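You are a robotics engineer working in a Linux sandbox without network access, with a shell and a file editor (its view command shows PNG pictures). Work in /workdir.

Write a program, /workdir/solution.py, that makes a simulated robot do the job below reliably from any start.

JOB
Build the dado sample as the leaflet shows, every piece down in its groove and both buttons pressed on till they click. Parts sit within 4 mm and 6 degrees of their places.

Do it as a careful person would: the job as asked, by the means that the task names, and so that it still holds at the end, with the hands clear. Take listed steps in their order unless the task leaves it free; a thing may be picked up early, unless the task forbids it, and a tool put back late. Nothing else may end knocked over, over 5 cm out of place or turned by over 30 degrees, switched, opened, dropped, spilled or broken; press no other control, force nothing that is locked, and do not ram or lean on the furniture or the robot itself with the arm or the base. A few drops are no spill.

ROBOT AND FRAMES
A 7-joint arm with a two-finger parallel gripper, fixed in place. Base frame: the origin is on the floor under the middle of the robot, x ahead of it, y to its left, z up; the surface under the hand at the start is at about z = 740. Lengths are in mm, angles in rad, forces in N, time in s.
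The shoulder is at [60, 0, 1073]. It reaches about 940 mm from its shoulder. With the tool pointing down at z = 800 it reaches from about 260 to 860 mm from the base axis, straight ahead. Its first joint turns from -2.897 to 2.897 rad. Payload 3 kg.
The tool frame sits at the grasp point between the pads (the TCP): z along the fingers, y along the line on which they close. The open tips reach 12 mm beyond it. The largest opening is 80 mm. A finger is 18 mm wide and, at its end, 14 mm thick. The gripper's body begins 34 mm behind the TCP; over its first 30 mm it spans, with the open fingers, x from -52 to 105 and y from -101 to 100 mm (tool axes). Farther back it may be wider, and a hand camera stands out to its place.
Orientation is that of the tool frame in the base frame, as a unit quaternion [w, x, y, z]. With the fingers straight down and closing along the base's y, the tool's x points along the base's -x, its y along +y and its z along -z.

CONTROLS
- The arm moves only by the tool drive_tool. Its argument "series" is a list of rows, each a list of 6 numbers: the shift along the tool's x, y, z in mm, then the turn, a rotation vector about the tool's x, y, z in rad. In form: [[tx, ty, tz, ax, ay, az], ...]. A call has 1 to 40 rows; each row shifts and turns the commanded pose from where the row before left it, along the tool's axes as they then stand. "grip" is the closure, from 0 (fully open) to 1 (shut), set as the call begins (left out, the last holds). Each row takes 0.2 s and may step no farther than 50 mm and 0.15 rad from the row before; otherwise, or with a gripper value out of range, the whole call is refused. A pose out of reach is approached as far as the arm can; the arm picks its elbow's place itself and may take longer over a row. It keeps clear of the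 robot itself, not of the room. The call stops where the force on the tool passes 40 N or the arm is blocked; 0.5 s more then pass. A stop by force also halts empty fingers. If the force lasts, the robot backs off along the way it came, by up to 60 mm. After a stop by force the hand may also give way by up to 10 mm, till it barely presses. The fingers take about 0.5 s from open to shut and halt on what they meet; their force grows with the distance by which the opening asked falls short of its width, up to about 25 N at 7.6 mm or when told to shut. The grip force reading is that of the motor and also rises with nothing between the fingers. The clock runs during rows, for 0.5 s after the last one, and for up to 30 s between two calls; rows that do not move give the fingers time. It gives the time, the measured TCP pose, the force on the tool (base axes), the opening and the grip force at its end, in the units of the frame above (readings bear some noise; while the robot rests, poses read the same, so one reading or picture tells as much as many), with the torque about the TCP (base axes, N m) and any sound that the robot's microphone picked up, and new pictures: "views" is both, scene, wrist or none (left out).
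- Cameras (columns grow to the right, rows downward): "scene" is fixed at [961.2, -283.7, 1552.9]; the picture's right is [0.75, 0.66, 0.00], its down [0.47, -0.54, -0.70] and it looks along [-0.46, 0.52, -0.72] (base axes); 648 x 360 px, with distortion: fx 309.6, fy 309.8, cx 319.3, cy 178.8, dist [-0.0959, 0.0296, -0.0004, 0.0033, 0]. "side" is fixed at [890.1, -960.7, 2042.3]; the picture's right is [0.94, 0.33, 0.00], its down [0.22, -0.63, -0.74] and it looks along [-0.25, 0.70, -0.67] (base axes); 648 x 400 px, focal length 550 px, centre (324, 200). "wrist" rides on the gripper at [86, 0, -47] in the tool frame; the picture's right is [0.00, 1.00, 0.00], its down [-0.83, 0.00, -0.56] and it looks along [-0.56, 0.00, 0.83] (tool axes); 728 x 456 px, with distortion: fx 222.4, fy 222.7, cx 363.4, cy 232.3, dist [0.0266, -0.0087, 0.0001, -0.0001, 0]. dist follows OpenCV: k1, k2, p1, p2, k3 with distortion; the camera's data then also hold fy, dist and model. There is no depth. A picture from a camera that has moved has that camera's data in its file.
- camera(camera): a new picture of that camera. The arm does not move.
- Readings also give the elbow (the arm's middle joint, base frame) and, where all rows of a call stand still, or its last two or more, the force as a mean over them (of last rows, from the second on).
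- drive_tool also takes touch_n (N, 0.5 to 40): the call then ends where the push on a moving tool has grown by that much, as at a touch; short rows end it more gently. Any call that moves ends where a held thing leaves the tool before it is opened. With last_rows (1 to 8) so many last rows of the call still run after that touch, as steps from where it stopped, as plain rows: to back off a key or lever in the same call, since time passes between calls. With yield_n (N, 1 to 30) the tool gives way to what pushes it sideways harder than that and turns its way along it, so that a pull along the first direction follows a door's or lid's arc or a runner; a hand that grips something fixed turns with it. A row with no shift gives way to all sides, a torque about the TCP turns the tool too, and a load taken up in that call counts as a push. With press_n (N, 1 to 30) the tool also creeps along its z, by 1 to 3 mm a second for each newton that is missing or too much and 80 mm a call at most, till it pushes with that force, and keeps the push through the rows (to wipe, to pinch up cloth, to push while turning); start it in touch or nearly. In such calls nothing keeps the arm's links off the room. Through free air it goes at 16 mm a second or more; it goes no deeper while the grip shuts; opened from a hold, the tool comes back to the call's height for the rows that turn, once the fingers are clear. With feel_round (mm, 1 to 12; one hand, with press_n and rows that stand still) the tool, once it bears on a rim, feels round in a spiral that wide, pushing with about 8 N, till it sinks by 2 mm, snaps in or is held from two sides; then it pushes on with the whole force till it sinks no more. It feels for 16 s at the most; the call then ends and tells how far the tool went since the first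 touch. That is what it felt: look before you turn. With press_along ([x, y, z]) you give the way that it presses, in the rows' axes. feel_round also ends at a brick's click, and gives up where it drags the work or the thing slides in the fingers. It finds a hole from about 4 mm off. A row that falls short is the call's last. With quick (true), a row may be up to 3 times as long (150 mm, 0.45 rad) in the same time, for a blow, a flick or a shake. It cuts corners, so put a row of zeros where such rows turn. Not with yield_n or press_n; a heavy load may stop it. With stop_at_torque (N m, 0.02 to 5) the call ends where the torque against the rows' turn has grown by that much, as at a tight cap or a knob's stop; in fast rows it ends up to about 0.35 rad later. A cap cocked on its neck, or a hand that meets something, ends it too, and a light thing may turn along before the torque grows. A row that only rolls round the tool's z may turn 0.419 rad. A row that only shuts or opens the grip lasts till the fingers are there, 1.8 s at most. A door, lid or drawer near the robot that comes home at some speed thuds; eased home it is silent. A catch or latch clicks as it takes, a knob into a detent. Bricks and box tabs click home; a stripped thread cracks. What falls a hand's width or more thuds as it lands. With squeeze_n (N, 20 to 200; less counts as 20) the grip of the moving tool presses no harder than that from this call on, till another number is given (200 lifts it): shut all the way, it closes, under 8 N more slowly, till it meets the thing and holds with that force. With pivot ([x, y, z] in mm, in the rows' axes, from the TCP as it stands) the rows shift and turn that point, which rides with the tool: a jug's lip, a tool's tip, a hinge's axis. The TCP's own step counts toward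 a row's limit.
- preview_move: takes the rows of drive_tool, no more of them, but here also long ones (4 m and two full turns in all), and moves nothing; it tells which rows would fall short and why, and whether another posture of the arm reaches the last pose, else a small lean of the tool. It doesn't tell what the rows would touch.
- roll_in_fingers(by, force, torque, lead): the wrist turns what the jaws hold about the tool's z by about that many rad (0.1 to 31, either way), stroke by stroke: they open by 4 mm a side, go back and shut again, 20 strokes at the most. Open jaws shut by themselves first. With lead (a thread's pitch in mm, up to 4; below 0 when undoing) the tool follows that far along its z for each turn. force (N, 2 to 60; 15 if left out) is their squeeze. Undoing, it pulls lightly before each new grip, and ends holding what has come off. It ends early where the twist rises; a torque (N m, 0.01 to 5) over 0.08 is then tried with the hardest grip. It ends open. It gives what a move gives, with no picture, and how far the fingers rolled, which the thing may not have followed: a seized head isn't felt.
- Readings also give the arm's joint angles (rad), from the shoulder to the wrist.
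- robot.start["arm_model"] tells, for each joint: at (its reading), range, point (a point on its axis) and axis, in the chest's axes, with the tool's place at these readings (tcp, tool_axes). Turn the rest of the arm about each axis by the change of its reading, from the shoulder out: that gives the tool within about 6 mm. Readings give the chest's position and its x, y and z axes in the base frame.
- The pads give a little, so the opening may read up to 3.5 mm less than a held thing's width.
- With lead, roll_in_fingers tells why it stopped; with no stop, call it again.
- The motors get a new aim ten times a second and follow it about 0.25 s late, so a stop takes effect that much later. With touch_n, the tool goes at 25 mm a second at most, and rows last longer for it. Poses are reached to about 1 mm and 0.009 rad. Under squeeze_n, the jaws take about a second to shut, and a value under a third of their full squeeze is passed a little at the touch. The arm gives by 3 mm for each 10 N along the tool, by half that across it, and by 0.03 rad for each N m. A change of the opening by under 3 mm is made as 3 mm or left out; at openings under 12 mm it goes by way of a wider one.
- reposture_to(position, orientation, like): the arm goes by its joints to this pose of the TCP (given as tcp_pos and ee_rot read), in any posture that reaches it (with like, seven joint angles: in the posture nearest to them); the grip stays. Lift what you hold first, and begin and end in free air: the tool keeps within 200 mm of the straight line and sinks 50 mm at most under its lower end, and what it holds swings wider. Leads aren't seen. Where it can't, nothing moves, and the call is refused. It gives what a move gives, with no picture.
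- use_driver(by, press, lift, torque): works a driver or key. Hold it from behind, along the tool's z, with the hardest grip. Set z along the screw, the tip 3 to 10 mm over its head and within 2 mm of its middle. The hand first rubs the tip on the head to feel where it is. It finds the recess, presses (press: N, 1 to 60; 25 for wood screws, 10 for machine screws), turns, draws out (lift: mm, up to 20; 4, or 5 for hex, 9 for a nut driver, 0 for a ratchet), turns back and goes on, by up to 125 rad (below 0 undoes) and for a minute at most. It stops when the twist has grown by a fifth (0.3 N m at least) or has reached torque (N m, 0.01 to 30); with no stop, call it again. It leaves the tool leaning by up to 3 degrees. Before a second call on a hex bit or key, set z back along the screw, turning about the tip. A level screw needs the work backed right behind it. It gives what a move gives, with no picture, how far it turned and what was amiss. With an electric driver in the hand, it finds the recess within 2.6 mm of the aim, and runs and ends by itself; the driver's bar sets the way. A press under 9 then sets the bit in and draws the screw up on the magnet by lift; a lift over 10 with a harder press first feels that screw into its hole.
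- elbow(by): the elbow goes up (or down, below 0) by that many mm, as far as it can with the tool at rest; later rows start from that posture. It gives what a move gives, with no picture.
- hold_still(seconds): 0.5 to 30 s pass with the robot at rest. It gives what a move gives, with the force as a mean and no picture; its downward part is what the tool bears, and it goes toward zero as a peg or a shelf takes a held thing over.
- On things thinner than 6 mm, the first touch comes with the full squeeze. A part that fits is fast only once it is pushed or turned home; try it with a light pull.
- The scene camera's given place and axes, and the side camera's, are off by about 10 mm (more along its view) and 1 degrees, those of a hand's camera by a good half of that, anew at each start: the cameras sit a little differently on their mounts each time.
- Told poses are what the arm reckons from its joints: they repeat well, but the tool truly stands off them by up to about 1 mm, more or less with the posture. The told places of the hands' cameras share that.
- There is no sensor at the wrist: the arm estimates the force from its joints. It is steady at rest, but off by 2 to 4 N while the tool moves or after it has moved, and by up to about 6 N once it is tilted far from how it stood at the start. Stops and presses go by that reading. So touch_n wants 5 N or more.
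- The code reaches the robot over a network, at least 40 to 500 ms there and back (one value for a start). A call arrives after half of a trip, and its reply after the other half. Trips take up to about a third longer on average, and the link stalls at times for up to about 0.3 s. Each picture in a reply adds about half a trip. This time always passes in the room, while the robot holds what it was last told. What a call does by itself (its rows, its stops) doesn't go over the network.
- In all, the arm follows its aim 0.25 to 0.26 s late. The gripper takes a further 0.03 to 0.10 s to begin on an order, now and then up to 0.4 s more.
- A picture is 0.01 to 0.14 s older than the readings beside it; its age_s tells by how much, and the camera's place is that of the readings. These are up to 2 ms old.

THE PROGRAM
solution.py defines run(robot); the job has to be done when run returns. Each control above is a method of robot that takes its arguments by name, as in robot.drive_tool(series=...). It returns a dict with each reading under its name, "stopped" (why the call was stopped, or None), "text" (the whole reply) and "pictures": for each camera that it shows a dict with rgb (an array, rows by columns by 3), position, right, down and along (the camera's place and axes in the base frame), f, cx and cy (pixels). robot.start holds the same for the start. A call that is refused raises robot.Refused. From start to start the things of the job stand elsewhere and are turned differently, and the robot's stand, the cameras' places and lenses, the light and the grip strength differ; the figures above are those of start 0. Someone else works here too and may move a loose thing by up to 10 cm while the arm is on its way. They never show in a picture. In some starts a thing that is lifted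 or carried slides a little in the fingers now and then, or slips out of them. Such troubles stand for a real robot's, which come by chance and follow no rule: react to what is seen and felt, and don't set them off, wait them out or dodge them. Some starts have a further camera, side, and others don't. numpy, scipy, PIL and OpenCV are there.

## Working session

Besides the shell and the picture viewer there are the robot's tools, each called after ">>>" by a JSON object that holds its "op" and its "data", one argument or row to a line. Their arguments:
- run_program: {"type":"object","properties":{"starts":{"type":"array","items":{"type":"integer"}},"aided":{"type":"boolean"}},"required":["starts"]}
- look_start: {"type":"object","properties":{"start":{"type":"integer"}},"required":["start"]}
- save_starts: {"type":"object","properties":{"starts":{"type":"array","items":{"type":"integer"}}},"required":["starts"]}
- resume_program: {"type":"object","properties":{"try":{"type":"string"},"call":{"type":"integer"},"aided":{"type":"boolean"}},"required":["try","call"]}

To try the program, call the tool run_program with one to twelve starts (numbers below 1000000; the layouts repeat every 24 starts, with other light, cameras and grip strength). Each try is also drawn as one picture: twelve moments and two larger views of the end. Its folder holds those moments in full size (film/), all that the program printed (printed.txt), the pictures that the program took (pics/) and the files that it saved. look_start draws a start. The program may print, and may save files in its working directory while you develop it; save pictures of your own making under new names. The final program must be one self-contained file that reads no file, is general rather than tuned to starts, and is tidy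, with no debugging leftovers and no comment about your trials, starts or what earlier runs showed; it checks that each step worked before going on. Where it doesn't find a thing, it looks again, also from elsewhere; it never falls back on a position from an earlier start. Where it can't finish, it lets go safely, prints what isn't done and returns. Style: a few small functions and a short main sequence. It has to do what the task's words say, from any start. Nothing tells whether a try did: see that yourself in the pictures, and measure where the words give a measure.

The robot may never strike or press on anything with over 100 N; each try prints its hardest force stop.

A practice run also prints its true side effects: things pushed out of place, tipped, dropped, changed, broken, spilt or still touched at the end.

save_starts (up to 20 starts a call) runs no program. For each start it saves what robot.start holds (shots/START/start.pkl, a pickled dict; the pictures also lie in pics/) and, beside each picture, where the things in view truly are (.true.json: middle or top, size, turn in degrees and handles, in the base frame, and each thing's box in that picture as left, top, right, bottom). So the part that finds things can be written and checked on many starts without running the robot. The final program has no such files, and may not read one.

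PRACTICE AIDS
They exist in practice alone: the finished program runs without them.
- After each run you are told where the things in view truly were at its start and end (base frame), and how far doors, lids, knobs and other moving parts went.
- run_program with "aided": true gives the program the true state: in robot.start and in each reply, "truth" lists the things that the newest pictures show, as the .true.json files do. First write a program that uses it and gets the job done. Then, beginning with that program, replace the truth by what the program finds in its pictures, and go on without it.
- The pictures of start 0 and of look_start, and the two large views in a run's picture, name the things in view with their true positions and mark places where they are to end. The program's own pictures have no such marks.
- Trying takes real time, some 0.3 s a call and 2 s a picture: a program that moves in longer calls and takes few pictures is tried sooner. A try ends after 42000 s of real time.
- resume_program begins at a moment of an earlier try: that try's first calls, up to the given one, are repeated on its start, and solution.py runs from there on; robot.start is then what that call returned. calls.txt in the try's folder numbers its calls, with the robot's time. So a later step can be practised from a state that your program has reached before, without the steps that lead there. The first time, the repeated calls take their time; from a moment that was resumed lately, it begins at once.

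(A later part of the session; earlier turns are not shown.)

View /workdir/v/z.png

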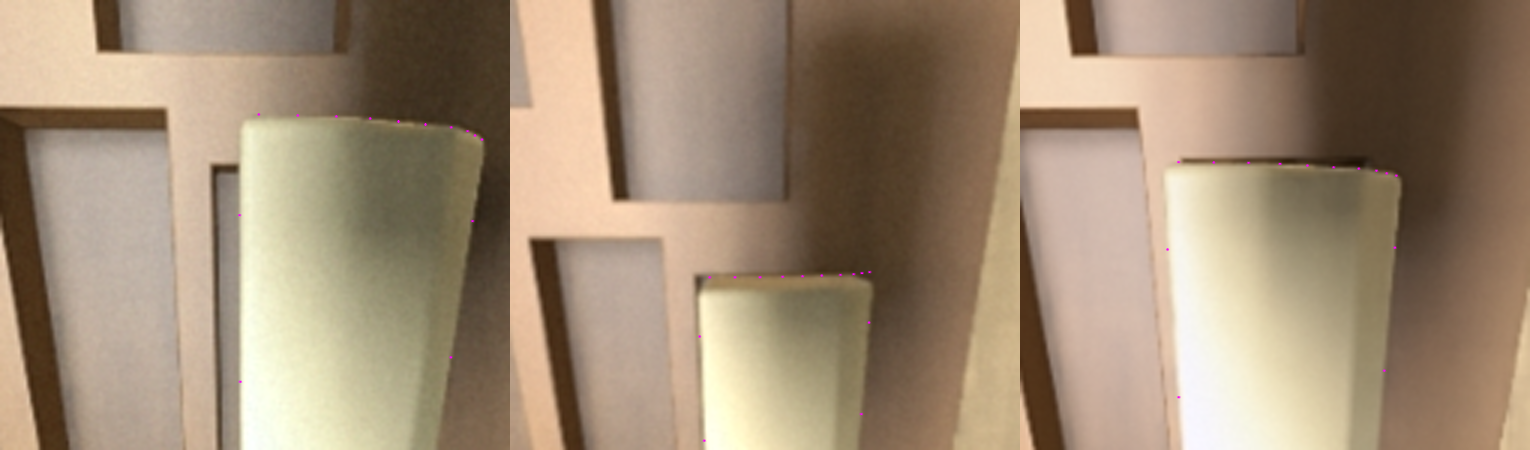

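>>> {"op": "run_program", "data": {
  "starts": [0,2,3,4]
}}

```text
start 0: the program ran to its end; ended at 1340 s after 893 calls; force stops 0; side effects: none; picture: runs/020_start0/film.png
truly, at the start (base frame, mm): beadboard middle [251.0, 414.0, 813.0], turned -45.0 degrees; beadboard middle [294.0, 456.0, 813.0], turned -45.0 degrees; beadboard middle [336.0, 498.0, 813.0], turned -45.0 degrees; beadboard middle [378.0, 541.0, 813.0], turned -45.0 degrees; fluted post middle [381.0, 647.0, 841.0], turned 50.0 degrees; plinth block middle [209.0, 475.0, 783.0], turned 130.0 degrees; beadboard middle [626.0, 39.0, 813.0], turned -45.0 degrees; beadboard middle [668.0, 81.0, 813.0], turned -45.0 degrees; beadboard middle [711.0, 124.0, 813.0], turned -45.0 degrees; beadboard middle [753.0, 166.0, 813.0], turned -45.0 degrees; fluted post middle [792.0, 270.0, 829.0], turned 122.0 degrees; plinth block middle [845.0, 173.0, 783.0], turned 131.0 degrees; skirting board middle [515.0, 303.0, 776.0], turned -45.0 degrees; shoe moulding middle [484.0, 271.0, 761.0], turned -45.0 degrees; grooved top rail middle [450.0, 237.0, 766.0], turned -45.0 degrees; chair rail middle [408.0, 196.0, 761.0], turned -45.0 degrees
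truly, at the end (base frame, mm): beadboard middle [251.0, 414.0, 813.0], turned -45.0 degrees; beadboard middle [40.0, 570.0, 801.0], turned 45.0 degrees; beadboard middle [685.0, -87.0, 813.0], turned -45.0 degrees; beadboard middle [379.0, 541.0, 813.0], turned -45.0 degrees; fluted post middle [473.0, 481.0, 849.0], turned -46.0 degrees; plinth block middle [194.0, 553.0, 783.0], turned -165.0 degrees; beadboard middle [626.0, 39.0, 813.0], turned -45.0 degrees; beadboard middle [668.0, 81.0, 813.0], turned -45.0 degrees; beadboard middle [711.0, 124.0, 813.0], turned -45.0 degrees; beadboard middle [753.0, 166.0, 813.0], turned -45.0 degrees; fluted post middle [690.0, 258.0, 849.0], turned 134.0 degrees; plinth block middle [845.0, 173.0, 783.0], turned 131.0 degrees; skirting board middle [570.0, 358.0, 796.0], turned -46.0 degrees; shoe moulding middle [557.0, 346.0, 786.0], turned -46.0 degrees; grooved top rail middle [450.0, 238.0, 766.0], turned -45.0 degrees; chair rail middle [408.0, 196.0, 761.0], turned -45.0 degrees
Trying again: the plinth block doesn't go down
Trying again: the plinth block doesn't go in
Trying again: there is no way to take the plinth block
Trying again: the plinth block doesn't go in
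Trying again: the plinth block doesn't go in
RESULT failed at 4 plinth block

start 2: the program ran to its end; ended at 1088 s after 679 calls; force stops 0; side effects: none; picture: runs/020_start2/film.png
truly, at the start (base frame, mm): beadboard middle [216.0, 449.0, 813.0], turned -45.0 degrees; beadboard middle [258.0, 491.0, 813.0], turned -45.0 degrees; beadboard middle [301.0, 534.0, 813.0], turned -45.0 degrees; beadboard middle [343.0, 576.0, 813.0], turned -45.0 degrees; fluted post middle [291.0, 727.0, 841.0], turned 168.0 degrees; plinth block middle [150.0, 519.0, 783.0], turned -43.0 degrees; beadboard middle [590.0, 74.0, 813.0], turned -45.0 degrees; beadboard middle [633.0, 117.0, 813.0], turned -45.0 degrees; beadboard middle [675.0, 159.0, 813.0], turned -45.0 degrees; beadboard middle [718.0, 202.0, 813.0], turned -45.0 degrees; fluted post middle [871.0, 133.0, 841.0], turned -128.0 degrees; plinth block middle [655.0, -47.0, 783.0], turned 105.0 degrees; skirting board middle [479.0, 338.0, 776.0], turned -45.0 degrees; shoe moulding middle [448.0, 307.0, 761.0], turned -45.0 degrees; grooved top rail middle [414.0, 273.0, 766.0], turned -45.0 degrees; chair rail middle [373.0, 231.0, 761.0], turned -45.0 degrees
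truly, at the end (base frame, mm): beadboard middle [216.0, 449.0, 813.0], turned -45.0 degrees; beadboard middle [258.0, 491.0, 813.0], turned -45.0 degrees; beadboard middle [598.0, -1.0, 813.0], turned -45.0 degrees; beadboard middle [343.0, 576.0, 813.0], turned -45.0 degrees; fluted post middle [434.0, 513.0, 849.0], turned 135.0 degrees; plinth block middle [7.0, 594.0, 771.0], turned -15.0 degrees; beadboard middle [590.0, 74.0, 813.0], turned -45.0 degrees; beadboard middle [633.0, 117.0, 813.0], turned -45.0 degrees; beadboard middle [675.0, 159.0, 813.0], turned -45.0 degrees; beadboard middle [718.0, 202.0, 813.0], turned -45.0 degrees; fluted post middle [655.0, 293.0, 849.0], turned 135.0 degrees; plinth block middle [655.0, -47.0, 783.0], turned 105.0 degrees; skirting board middle [533.0, 391.0, 796.0], turned -45.0 degrees; shoe moulding middle [521.0, 379.0, 786.0], turned -45.0 degrees; grooved top rail middle [414.0, 273.0, 766.0], turned -45.0 degrees; chair rail middle [373.0, 231.0, 761.0], turned -45.0 degrees
Trying again: the plinth block doesn't go down
Trying again: the plinth block doesn't go down
Trying again: the plinth block doesn't go in
Trying again: the plinth block doesn't go down
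Trying again: the plinth block doesn't go down
RESULT failed at 4 plinth block

start 3: the program ran to its end; ended at 1926 s after 924 calls; force stops 0; side effects: none; picture: runs/020_start3/film.png
truly, at the start (base frame, mm): beadboard middle [216.0, 449.0, 813.0], turned -45.0 degrees; beadboard middle [258.0, 491.0, 813.0], turned -45.0 degrees; beadboard middle [301.0, 534.0, 813.0], turned -45.0 degrees; beadboard middle [343.0, 576.0, 813.0], turned -45.0 degrees; fluted post middle [151.0, 504.0, 841.0], turned 94.0 degrees; plinth block middle [402.0, 624.0, 783.0], turned -144.0 degrees; beadboard middle [590.0, 74.0, 813.0], turned -45.0 degrees; beadboard middle [633.0, 117.0, 813.0], turned -45.0 degrees; beadboard middle [675.0, 159.0, 813.0], turned -45.0 degrees; beadboard middle [718.0, 202.0, 813.0], turned -45.0 degrees; fluted post middle [791.0, 200.0, 841.0], turned 27.0 degrees; plinth block middle [584.0, 173.0, 783.0], turned 33.0 degrees; skirting board middle [479.0, 338.0, 776.0], turned -45.0 degrees; shoe moulding middle [448.0, 307.0, 761.0], turned -45.0 degrees; grooved top rail middle [414.0, 273.0, 766.0], turned -45.0 degrees; chair rail middle [373.0, 231.0, 761.0], turned -45.0 degrees
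truly, at the end (base frame, mm): beadboard middle [216.0, 449.0, 813.0], turned -45.0 degrees; beadboard middle [34.0, 633.0, 801.0], turned 45.0 degrees; beadboard middle [474.0, 304.0, 813.0], turned 105.0 degrees; beadboard middle [504.0, 331.0, 813.0], turned 135.0 degrees; fluted post middle [434.0, 513.0, 849.0], turned -45.0 degrees; plinth block middle [5.0, 594.0, 771.0], turned 105.0 degrees; beadboard middle [590.0, 74.0, 813.0], turned -45.0 degrees; beadboard middle [633.0, 117.0, 813.0], turned -45.0 degrees; beadboard middle [675.0, 159.0, 813.0], turned -45.0 degrees; beadboard middle [718.0, 202.0, 813.0], turned -45.0 degrees; fluted post middle [655.0, 293.0, 849.0], turned 135.0 degrees; plinth block middle [175.0, 593.0, 783.0], turned 165.0 degrees; skirting board middle [533.0, 390.0, 796.0], turned -45.0 degrees; shoe moulding middle [521.0, 379.0, 786.0], turned -45.0 degrees; grooved top rail middle [414.0, 273.0, 766.0], turned -45.0 degrees; chair rail middle [373.0, 231.0, 761.0], turned -45.0 degrees
Trying again: the plinth block doesn't go down
Trying again: the plinth block doesn't go down
Trying again: the plinth block doesn't go down
Trying again: the plinth block doesn't go down
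Trying again: the plinth block doesn't go down
RESULT failed at 4 plinth block

start 4: the program ran to its end; ended at 752 s after 519 calls; force stops 0; side effects: none; picture: runs/020_start4/film.png
truly, at the start (base frame, mm): beadboard middle [357.0, 449.0, 813.0], turned -45.0 degrees; beadboard middle [400.0, 491.0, 813.0], turned -45.0 degrees; beadboard middle [442.0, 534.0, 813.0], turned -45.0 degrees; beadboard middle [484.0, 576.0, 813.0], turned -45.0 degrees; fluted post middle [250.0, 737.0, 758.0], turned -47.0 degrees; plinth block middle [310.0, 507.0, 783.0], turned 56.0 degrees; beadboard middle [732.0, 74.0, 813.0], turned -45.0 degrees; beadboard middle [774.0, 117.0, 813.0], turned -45.0 degrees; beadboard middle [817.0, 159.0, 813.0], turned -45.0 degrees; beadboard middle [859.0, 202.0, 813.0], turned -45.0 degrees; fluted post middle [753.0, 207.0, 841.0], turned 82.0 degrees; plinth block middle [725.0, 144.0, 783.0], turned 13.0 degrees; skirting board middle [621.0, 338.0, 776.0], turned -45.0 degrees; shoe moulding middle [590.0, 307.0, 761.0], turned -45.0 degrees; grooved top rail middle [556.0, 273.0, 766.0], turned -45.0 degrees; chair rail middle [514.0, 231.0, 761.0], turned -45.0 degrees
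truly, at the end (base frame, mm): beadboard middle [357.0, 449.0, 813.0], turned -45.0 degrees; beadboard middle [400.0, 491.0, 813.0], turned -45.0 degrees; beadboard middle [442.0, 534.0, 813.0], turned -45.0 degrees; beadboard middle [484.0, 576.0, 813.0], turned -45.0 degrees; fluted post middle [158.0, 595.0, 829.0], turned 75.0 degrees; plinth block middle [310.0, 507.0, 783.0], turned 56.0 degrees; beadboard middle [732.0, 74.0, 813.0], turned -45.0 degrees; beadboard middle [774.0, 117.0, 813.0], turned -45.0 degrees; beadboard middle [817.0, 159.0, 813.0], turned -45.0 degrees; beadboard middle [859.0, 202.0, 813.0], turned -45.0 degrees; fluted post middle [576.0, 513.0, 849.0], turned 135.0 degrees; plinth block middle [725.0, 144.0, 783.0], turned 14.0 degrees; skirting board middle [674.0, 392.0, 796.0], turned -45.0 degrees; shoe moulding middle [662.0, 380.0, 786.0], turned -45.0 degrees; grooved top rail middle [556.0, 273.0, 766.0], turned -45.0 degrees; chair rail middle [514.0, 231.0, 761.0], turned -45.0 degrees
Trying again: stopped in row 5: the held thing left the tool; the commanded pose is now the measured one
Trying again: the post doesn't go down
Trying again: there is no way for the arm
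Trying again: there is no way for the arm
Trying again: there is no way for the arm
Trying again: there is no way for the arm
RESULT failed at 3 post
```

```bash
cd /workdir; cat t7.out | cut -c1-200; grep plint runs/020_start2/log.txt | cut -c10-170 | head -24;  echo; grep plint runs/020_start0/log.txt | cut -c10-170 | sed -n '3,24p'
```

```text
== 0 le  2.4 |sk  2.7 |ch  3.6 |to  2.5 |sh  2.7 |po  3.1 |po  2.4 |pl  2.9 |pl  2.8 |bu [-183. -108.] 3.1 |bu [ 420. -189.] 2.8 |34
== 1 le  2.6 |sk  2.8 |ch  3.3 |to  2.5 |sh  2.6 |po  2.9 |po  2.6 |pl  2.7 |pl ~ 2.7 |bu [-364.   51.] 2.6 |bu [297.  82.] 2.5 |72
== 2 le  2.2 |sk  2.7 |ch  3.4 |to  2.2 |sh  2.2 |po  2.6 |po  2.6 |pl ~ 3.1 |pl ~ 2.9 |bu [-142. -299.] 3.0 |bu [ 419. -201.] 2.5 |86
== 3 le  2.5 |sk  2.6 |ch  3.4 |to  2.3 |sh  2.4 |po  2.3 |po  2.4 |pl  3.0 |pl ~ 2.8 |bu [-429.    9.] 2.5 |bu [ 335. -115.] 2.0 |65
== 4 le  2.0 |sk  2.4 |ch  3.6 |to  2.4 |sh  2.5 |po  2.9 T90|po  2.2 |pl ~ 2.7 |pl  2.7 |bu [ 421. -191.] 3.1 |bu [-318. -246.] 2.7 |44
== 5 le  2.5 |sk  2.9 |ch  3.3 |to  2.4 |sh  2.6 |po  2.7 |po  2.1 |pl ~ 3.2 |pl ~ 2.7 |bu [ 112. -312.] 3.1 |bu [-459. -120.] 2.9 |57
== 6 le  2.7 |sk  2.6 |ch  3.2 T15|to  2.3 |sh  2.5 |po  2.9 T90|po  2.3 |pl  3.6 T90|pl ~ 2.7 |bu [-201. -108.] 2.7 |bu [ 260. -285.] 3.2 |43
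== 7 le  2.2 |sk  2.6 |ch  3.3 |to  2.2 |sh  2.4 |po  2.5 |po  2.2 |pl ~ 3.0 |pl  2.7 |bu [-358. -121.] 2.4 |bu [ 377. -196.] 2.3 |88
== 8 le  2.3 |sk  2.8 |ch  3.5 |to  1.7 |sh  2.5 |po  2.9 |po  2.5 |pl ~ 2.9 |pl ~ 2.8 |bu [ 188. -110.] 2.8 |bu [-428.  -65.] 2.3 T8|47
== 9 le  2.6 |sk  2.9 |ch  3.5 |to  2.4 |sh  2.6 |po  3.1 |po  2.9 |pl  3.4 T90|pl  3.2 T90|bu [ 363. -198.] 2.5 |bu [-452. -171.] 2.5 |31
== 10 le  2.3 |sk  2.7 |ch  3.3 T19|to  2.3 |sh  2.4 |po  2.5 |po  2.4 |pl  3.4 T90|pl  2.8 T90|bu [-191. -106.] 2.9 |bu [ 186. -263.] 2.5 |35
== 11 le  2.3 |sk  2.8 |ch  3.6 |to  2.3 |sh  2.5 |po  3.0 T90|po  3.0 |pl  3.3 |pl  3.1 |bu [-283. -296.] 2.6 T180|bu [308.  92.] 2.5 |33
== 12 le  2.1 |sk  2.5 |ch  3.4 |to  2.1 |sh  2.2 |po  2.5 T90|po  2.0 |pl  2.5 |pl ~ 2.3 |bu [ 175. -163.] 2.6 |bu [-346. -254.] 2.6 T10|84
== 13 le  2.1 |sk  2.8 |ch ~ 2.9 T34|to  2.5 |sh  2.6 |po  3.0 |po  2.6 |pl  3.1 |pl ~ 2.9 |bu [ 469. -139.] 2.7 T180|bu [-332.  -33.] 2.2 |53
== 14 le  2.5 |sk  3.0 |ch  3.4 T16|to  2.2 |sh  2.3 |po  3.1 T90|po  3.0 |pl  3.0 |pl  2.8 |bu [-447.  -73.] 2.7 |bu [-526.  190.] 1.2 T90|59
== 15 le  2.8 |sk  2.7 |ch  3.5 |to  2.4 |sh  2.5 |po  3.0 |po  3.0 |pl  2.9 |pl  2.3 |bu [-197. -128.] 3.0 |bu [ 204. -171.] 2.9 |31
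== 16 le  2.3 |sk  3.0 |ch  3.7 |to  2.5 |sh  2.5 |po  2.4 |po  2.8 T90|pl ~ 3.1 |pl  2.8 |bu [-408.  -14.] 2.4 |bu [ 254. -321.] 1.9 T90|43
== 17 le  2.3 |sk  2.8 |ch  3.4 |to  2.3 |sh  2.1 |po  3.2 T90|po  2.6 |pl ~ 2.9 |pl ~ 2.8 |bu [127.  96.] 2.5 T180|bu [-331.   62.] 2.5 |59
== 18 le  2.5 |sk  2.8 |ch  3.6 |to  2.4 |sh  2.6 |po  3.1 |po  2.6 |pl ~ 3.0 |pl  2.8 |bu [-421. -208.] 2.9 T5|bu [ 384. -251.] 2.4 |30
== 19 le  2.3 |sk  2.6 |ch ~ 3.3 T17|to  2.1 |sh  2.4 |po  2.4 |po  2.0 |pl ~ 2.9 |pl ~ 2.7 |bu [ -86. -248.] 2.9 |bu [136. 106.] 2.6 |71
== 20 le  2.2 |sk  2.7 |ch  2.5 |to  1.8 |sh  2.2 |po  2.8 |po  2.1 |pl  2.8 |pl ~ 2.8 |bu [-257. -254.] 2.3 |bu [ 253. -297.] 2.5 |66
== 21 le  2.2 |sk  2.5 |ch  3.6 |to  2.3 |sh  2.3 |po  2.8 T90|po  2.5 |pl ~ 2.6 |pl  1.8 |bu [ 295. -261.] 2.4 |bu [-250. -263.] 2.2 |53
== 22 le  2.4 |sk  2.6 |ch  3.4 |to  2.3 |sh  2.4 |po  3.1 |po  2.3 |pl ~ 3.0 |pl  2.9 |bu [-200. -125.] 2.8 |bu [ 327. -141.] 2.0 |48
== 23 le  2.5 |sk  2.7 |ch  3.7 |to  2.6 |sh  2.6 |po  2.9 |po  2.6 |pl  2.9 |pl ~ 2.4 |bu [-177. -146.] 3.0 |bu [ 214. -251.] 2.6 |41
    stock plint 3.2 @(397,-240,31) tilt 0 yaw 151
    stock plint 3.1 @(-361,-197,31) tilt 0 yaw 3
 #42 locate plint 3.1 @(-361,-197,31) tilt 0 yaw 1 moved 0.2
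    plan plint lean 10/10 gap 10.6/12.0 at [-1.  0. 55.] w16 VIA @(-516,-246,20) tilt 0 yaw -120 BLOCKED by bead
    plan plint lean 10/10 gap 10.6/12.0 at [-1.  0. 55.] w16 VIA @(-516,-246,20) tilt 0 yaw -120
 #45 hover plint 0.48 0.32 [0.0 0.1 0.0|-0 0 -1]
    down plint [0.3 0.1 -0.4|-1 -0 5] None 35.6
    grip plint [0.2 0.1 -0.6|-1 -0 5] 16.0 30.2
 #46 held plint 0.56/0.56 [0.9 -0.0 1.0|-1 0 0]
    floor plint [-0.7 -0.1 -0.7|-0 -0 3] [-0.7 -0.7] True [0.9, 0.0, 0.7]
    plan plint lean -35/-35 gap 12.0/2.1 at [ 0. -9. 54.] w31 @(-156,-27,49) tilt 0 yaw 0
 #47 hover plint 0.51 0.51 [1.5 3.0 0.9|1 -1 -16]
    down plint [0.3 -0.1 -0.3|6 2 2] None 51.0
    grip plint [0.2 0.3 -0.2|-2 1 8] 30.4 30.4
 #48 held plint 0.39/0.40 [-1.1 0.2 1.8|-1 5 1]
 #49 held plint 0.49/0.49 [-0.1 -0.0 0.1|-0 -0 0]
    peck plint 12 (0, 0, 0) [-0.2 -0.1 13.8|3 -5 -1] -> [-0.3 -0.1 13.4|3 -5 -1] [13.3 13.5] True
 #50 held plint 0.38/0.38 [-0.8 0.0 0.4|-0 -9 0]
    peck plint 12 (0.0, 0.5, 0) [0.1 0.3 14.2|-3 3 0] -> [-0.1 1.4 7.6|-3 3 0] [7.6 7.7] False
    floor plint [0.1 1.0 3.0|-3 3 0] [3.  3.1] True [2.0, 1.7, 2.2]
ain: the plinth block doesn't go down
 #51 held plint 0.51/0.51 [0.7 -0.1 -0.1|-0 5 0]
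    floor plint [-0.0 -0.1 1.0|-3 3 5] [0.9 1. ] True [1.1, -1.1, 1.5]
 #54 locate plint 3.5 @(-514,-247,20) tilt 0 yaw 120 moved 2.3

 #33 locate plint 2.8 @(-338,-186,31) tilt 0 yaw -6 moved 0.2
    plan plint lean 35/35 gap 12.0/12.0 at [ 2.  0. 54.] w16 VIA @(-468,-134,20) tilt 0 yaw -150 BLOCKED by bead
    plan plint lean -35/-35 gap -22.6/2.1 at [ 0. -9. 54.] w31 @(-156,-27,49) tilt 0 yaw 0 BLOCKED by bead
    plan plint lean -35/-35 gap 7.7/2.1 at [ 0. -9. 54.] w31 @(-156,-27,49) tilt 0 yaw 0
 #38 hover plint 0.45 0.14 [0.2 0.0 0.2|0 -0 -5]
    down plint [-0.4 -0.3 0.3|-2 1 -2] None 50.7
    grip plint [-0.3 -0.4 0.2|-2 1 -2] 30.6 24.6
 #39 held plint 0.32/0.32 [0.2 -0.1 1.2|0 -0 -0]
 #40 held plint 0.34/0.35 [-2.9 0.1 1.2|-0 -14 0]
    peck plint 12 (0, 0, 0) [-0.3 -0.0 13.9|-2 -1 2] -> [-0.4 -0.2 12.9|-2 -1 2] [12.9 13. ] True
 #41 held plint 0.38/0.38 [-1.3 0.6 0.6|-2 -10 1]
    peck plint 12 (0.0, 0.5, 0) [0.3 -0.1 13.6|4 -4 0] -> [0.4 -0.2 12.6|4 -4 0] [12.5 12.7] True
 #42 held plint 0.40/0.40 [-0.6 0.2 0.3|-0 -4 0]
    peck plint 12 (0.0, -0.5, 0) [-0.2 -0.6 13.8|-0 -4 -1] -> [0.0 -0.7 12.3|-0 -4 -1] [12.3 12.4] True
 #43 held plint 0.43/0.43 [-0.7 0.4 0.3|-0 -6 0]
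    peck plint 12 (0.7, 0.0, 0) [0.5 0.1 14.2|4 4 1] -> [0.3 -0.1 12.4|4 4 1] [12.3 12.5] True
 #44 held plint 0.34/0.34 [-0.8 -0.0 0.4|-0 -7 0]
    peck plint 12 (-0.7, 0.0, 0) [-0.8 0.1 13.8|6 -5 3] -> [-0.4 -0.0 12.1|6 -5 3] [12.  12.2] True
 #45 held plint 0.34/0.34 [0.3 0.4 -0.1|-1 -46 1]
    peck plint 12 (0.0, 1.0, 0) [-0.2 0.5 14.2|8 0 -0] -> [-0.1 0.7 11.9|8 0 -0] [11.9 12. ] True
 #46 held plint 0.41/0.42 [-0.9 0.1 0.4|0 -38 -0]
    peck plint 12 (0.0, -1.0, 0) [-0.1 -0.7 13.6|1 -3 -1] -> [-0.1 -0.4 11.3|3 -4 -1] [11.3 11.4] True
```

```bash
cd /workdir; grep 'post\|Trying' runs/020_start4/log.txt | cut -c1-170 | tail -32
```

```text
 703  557    plan post lean 10/10 gap 12.0/12.0 at [ -1.   0. 147.] w30 @(156,-0,97) tilt 0 yaw -0
 706  563 #48 hover post 0.64 0.61 [0.0 0.0 -0.0|-0 -0 1]
 709  569    down post [0.1 -0.3 0.3|-1 -1 7] None 50.0
 711  571    grip post [0.1 -0.3 0.2|-2 -3 7] 29.5 30.0
Trying again: there is no way for the arm
 720  579 #49 held post 0.52/0.52 [-0.4 0.1 -1.0|-0 1 1]
 725  586    floor post [0.4 0.5 -0.5|5 -6 -2] [-0.6 -0.4] False [0.8, -0.9, 5.9]
 739  606 #52 locate post 3.0 @(-508,-238,79) tilt 0 yaw -60 moved 0.6
 740  606    plan post lean 10/10 gap 12.0/12.0 at [ -1.   0. 147.] w30 @(156,-0,97) tilt 0 yaw -0
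 746  616 #53 hover post 0.57 0.51 [0.1 -0.0 0.0|-0 0 3]
 749  622    down post [1.5 -0.9 0.2|0 3 -4] None 49.5
 750  624    grip post [1.4 -0.8 0.3|3 3 -4] 29.5 29.7
Trying again: there is no way for the arm
 757  630 #54 held post 0.55/0.55 [0.1 0.1 -0.5|7 1 0]
 760  633    floor post [-0.0 0.1 -0.7|2 4 -2] [-0.7 -0.6] True [0.8, 1.0, 0.8]
 777  661 #57 locate post 3.1 @(-508,-238,79) tilt 0 yaw 120 moved 1.1
 777  661    plan post lean 10/10 gap 12.0/12.0 at [ -1.   0. 147.] w30 @(156,-0,97) tilt 0 yaw -0
 783  671 #58 hover post 0.55 0.50 [-0.0 0.1 0.0|0 -0 7]
 785  677    down post [-0.9 0.1 -0.0|5 -0 -2] None 49.5
 787  679    grip post [-1.1 -0.9 -0.2|-0 2 5] 29.5 29.8
Trying again: there is no way for the arm
 801  692 #59 held post 0.47/0.47 [0.0 0.1 -0.5|6 -0 1]
 804  695    floor post [-0.6 0.1 -0.7|-0 -1 1] [-0.7 -0.6] True [-1.2, 0.9, 1.1]
 819  716 #62 locate post 3.0 @(-509,-238,79) tilt 0 yaw -60 moved 1.3
 819  716    plan post lean 10/10 gap 12.0/12.0 at [ -1.   0. 147.] w30 @(156,-0,97) tilt 0 yaw -0
 824  725 #63 hover post 0.57 0.53 [0.0 -0.1 -0.0|-0 -0 8]
 827  732    down post [-0.0 0.1 -0.3|-1 3 -1] None 49.5
 828  733    grip post [-0.0 -0.0 -0.4|0 5 -0] 29.5 30.0
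Trying again: there is no way for the arm
 842  746 #64 held post 0.55/0.55 [-0.2 0.1 -0.6|4 0 0]
 845  749    floor post [-0.2 -0.4 -0.4|-4 -3 -2] [-0.5 -0.3] True [-0.5, 0.6, 0.2]
RESULT failed at 3 post
```

```bash
cd /workdir; wc -l src/*.py; ls; ls runs | tail -20
```

```text
  125 src/a_geom.py
   22 src/b2_kit.py
   74 src/b3_parts.py
   88 src/b_shapes.py
   87 src/c_arm.py
  164 src/e_vision.py
   29 src/f_find.py
  100 src/g_arm.py
  282 src/h_bench.py
  128 src/i_plan.py
  332 src/j_work.py
 1431 total
__pycache__
build.sh
cache
cache_old
devlog.py
ed.py
known.py
lib.py
mk0.py
mont.py
old
pics
rec.py
runs
sh.py
shots
solution.py
src
start0
t1.py
t10.py
t11.py
t12.py
t13.py
t14.py
t15.py
t2.py
t3.py
t4.py
t5.py
t6.py
t7.out
t7.py
t8.py
t9.py
tab.py
tmain.py
tmain_full.py
tx.py
v
011_start0
012_start0
013_start0
014_start0
015_start0
016_start0
017_start0
017_start2
017_start3
017_start4
018_start0
018_start11
019_start0
019_start2
019_start3
019_start4
020_start0
020_start2
020_start3
020_start4
```

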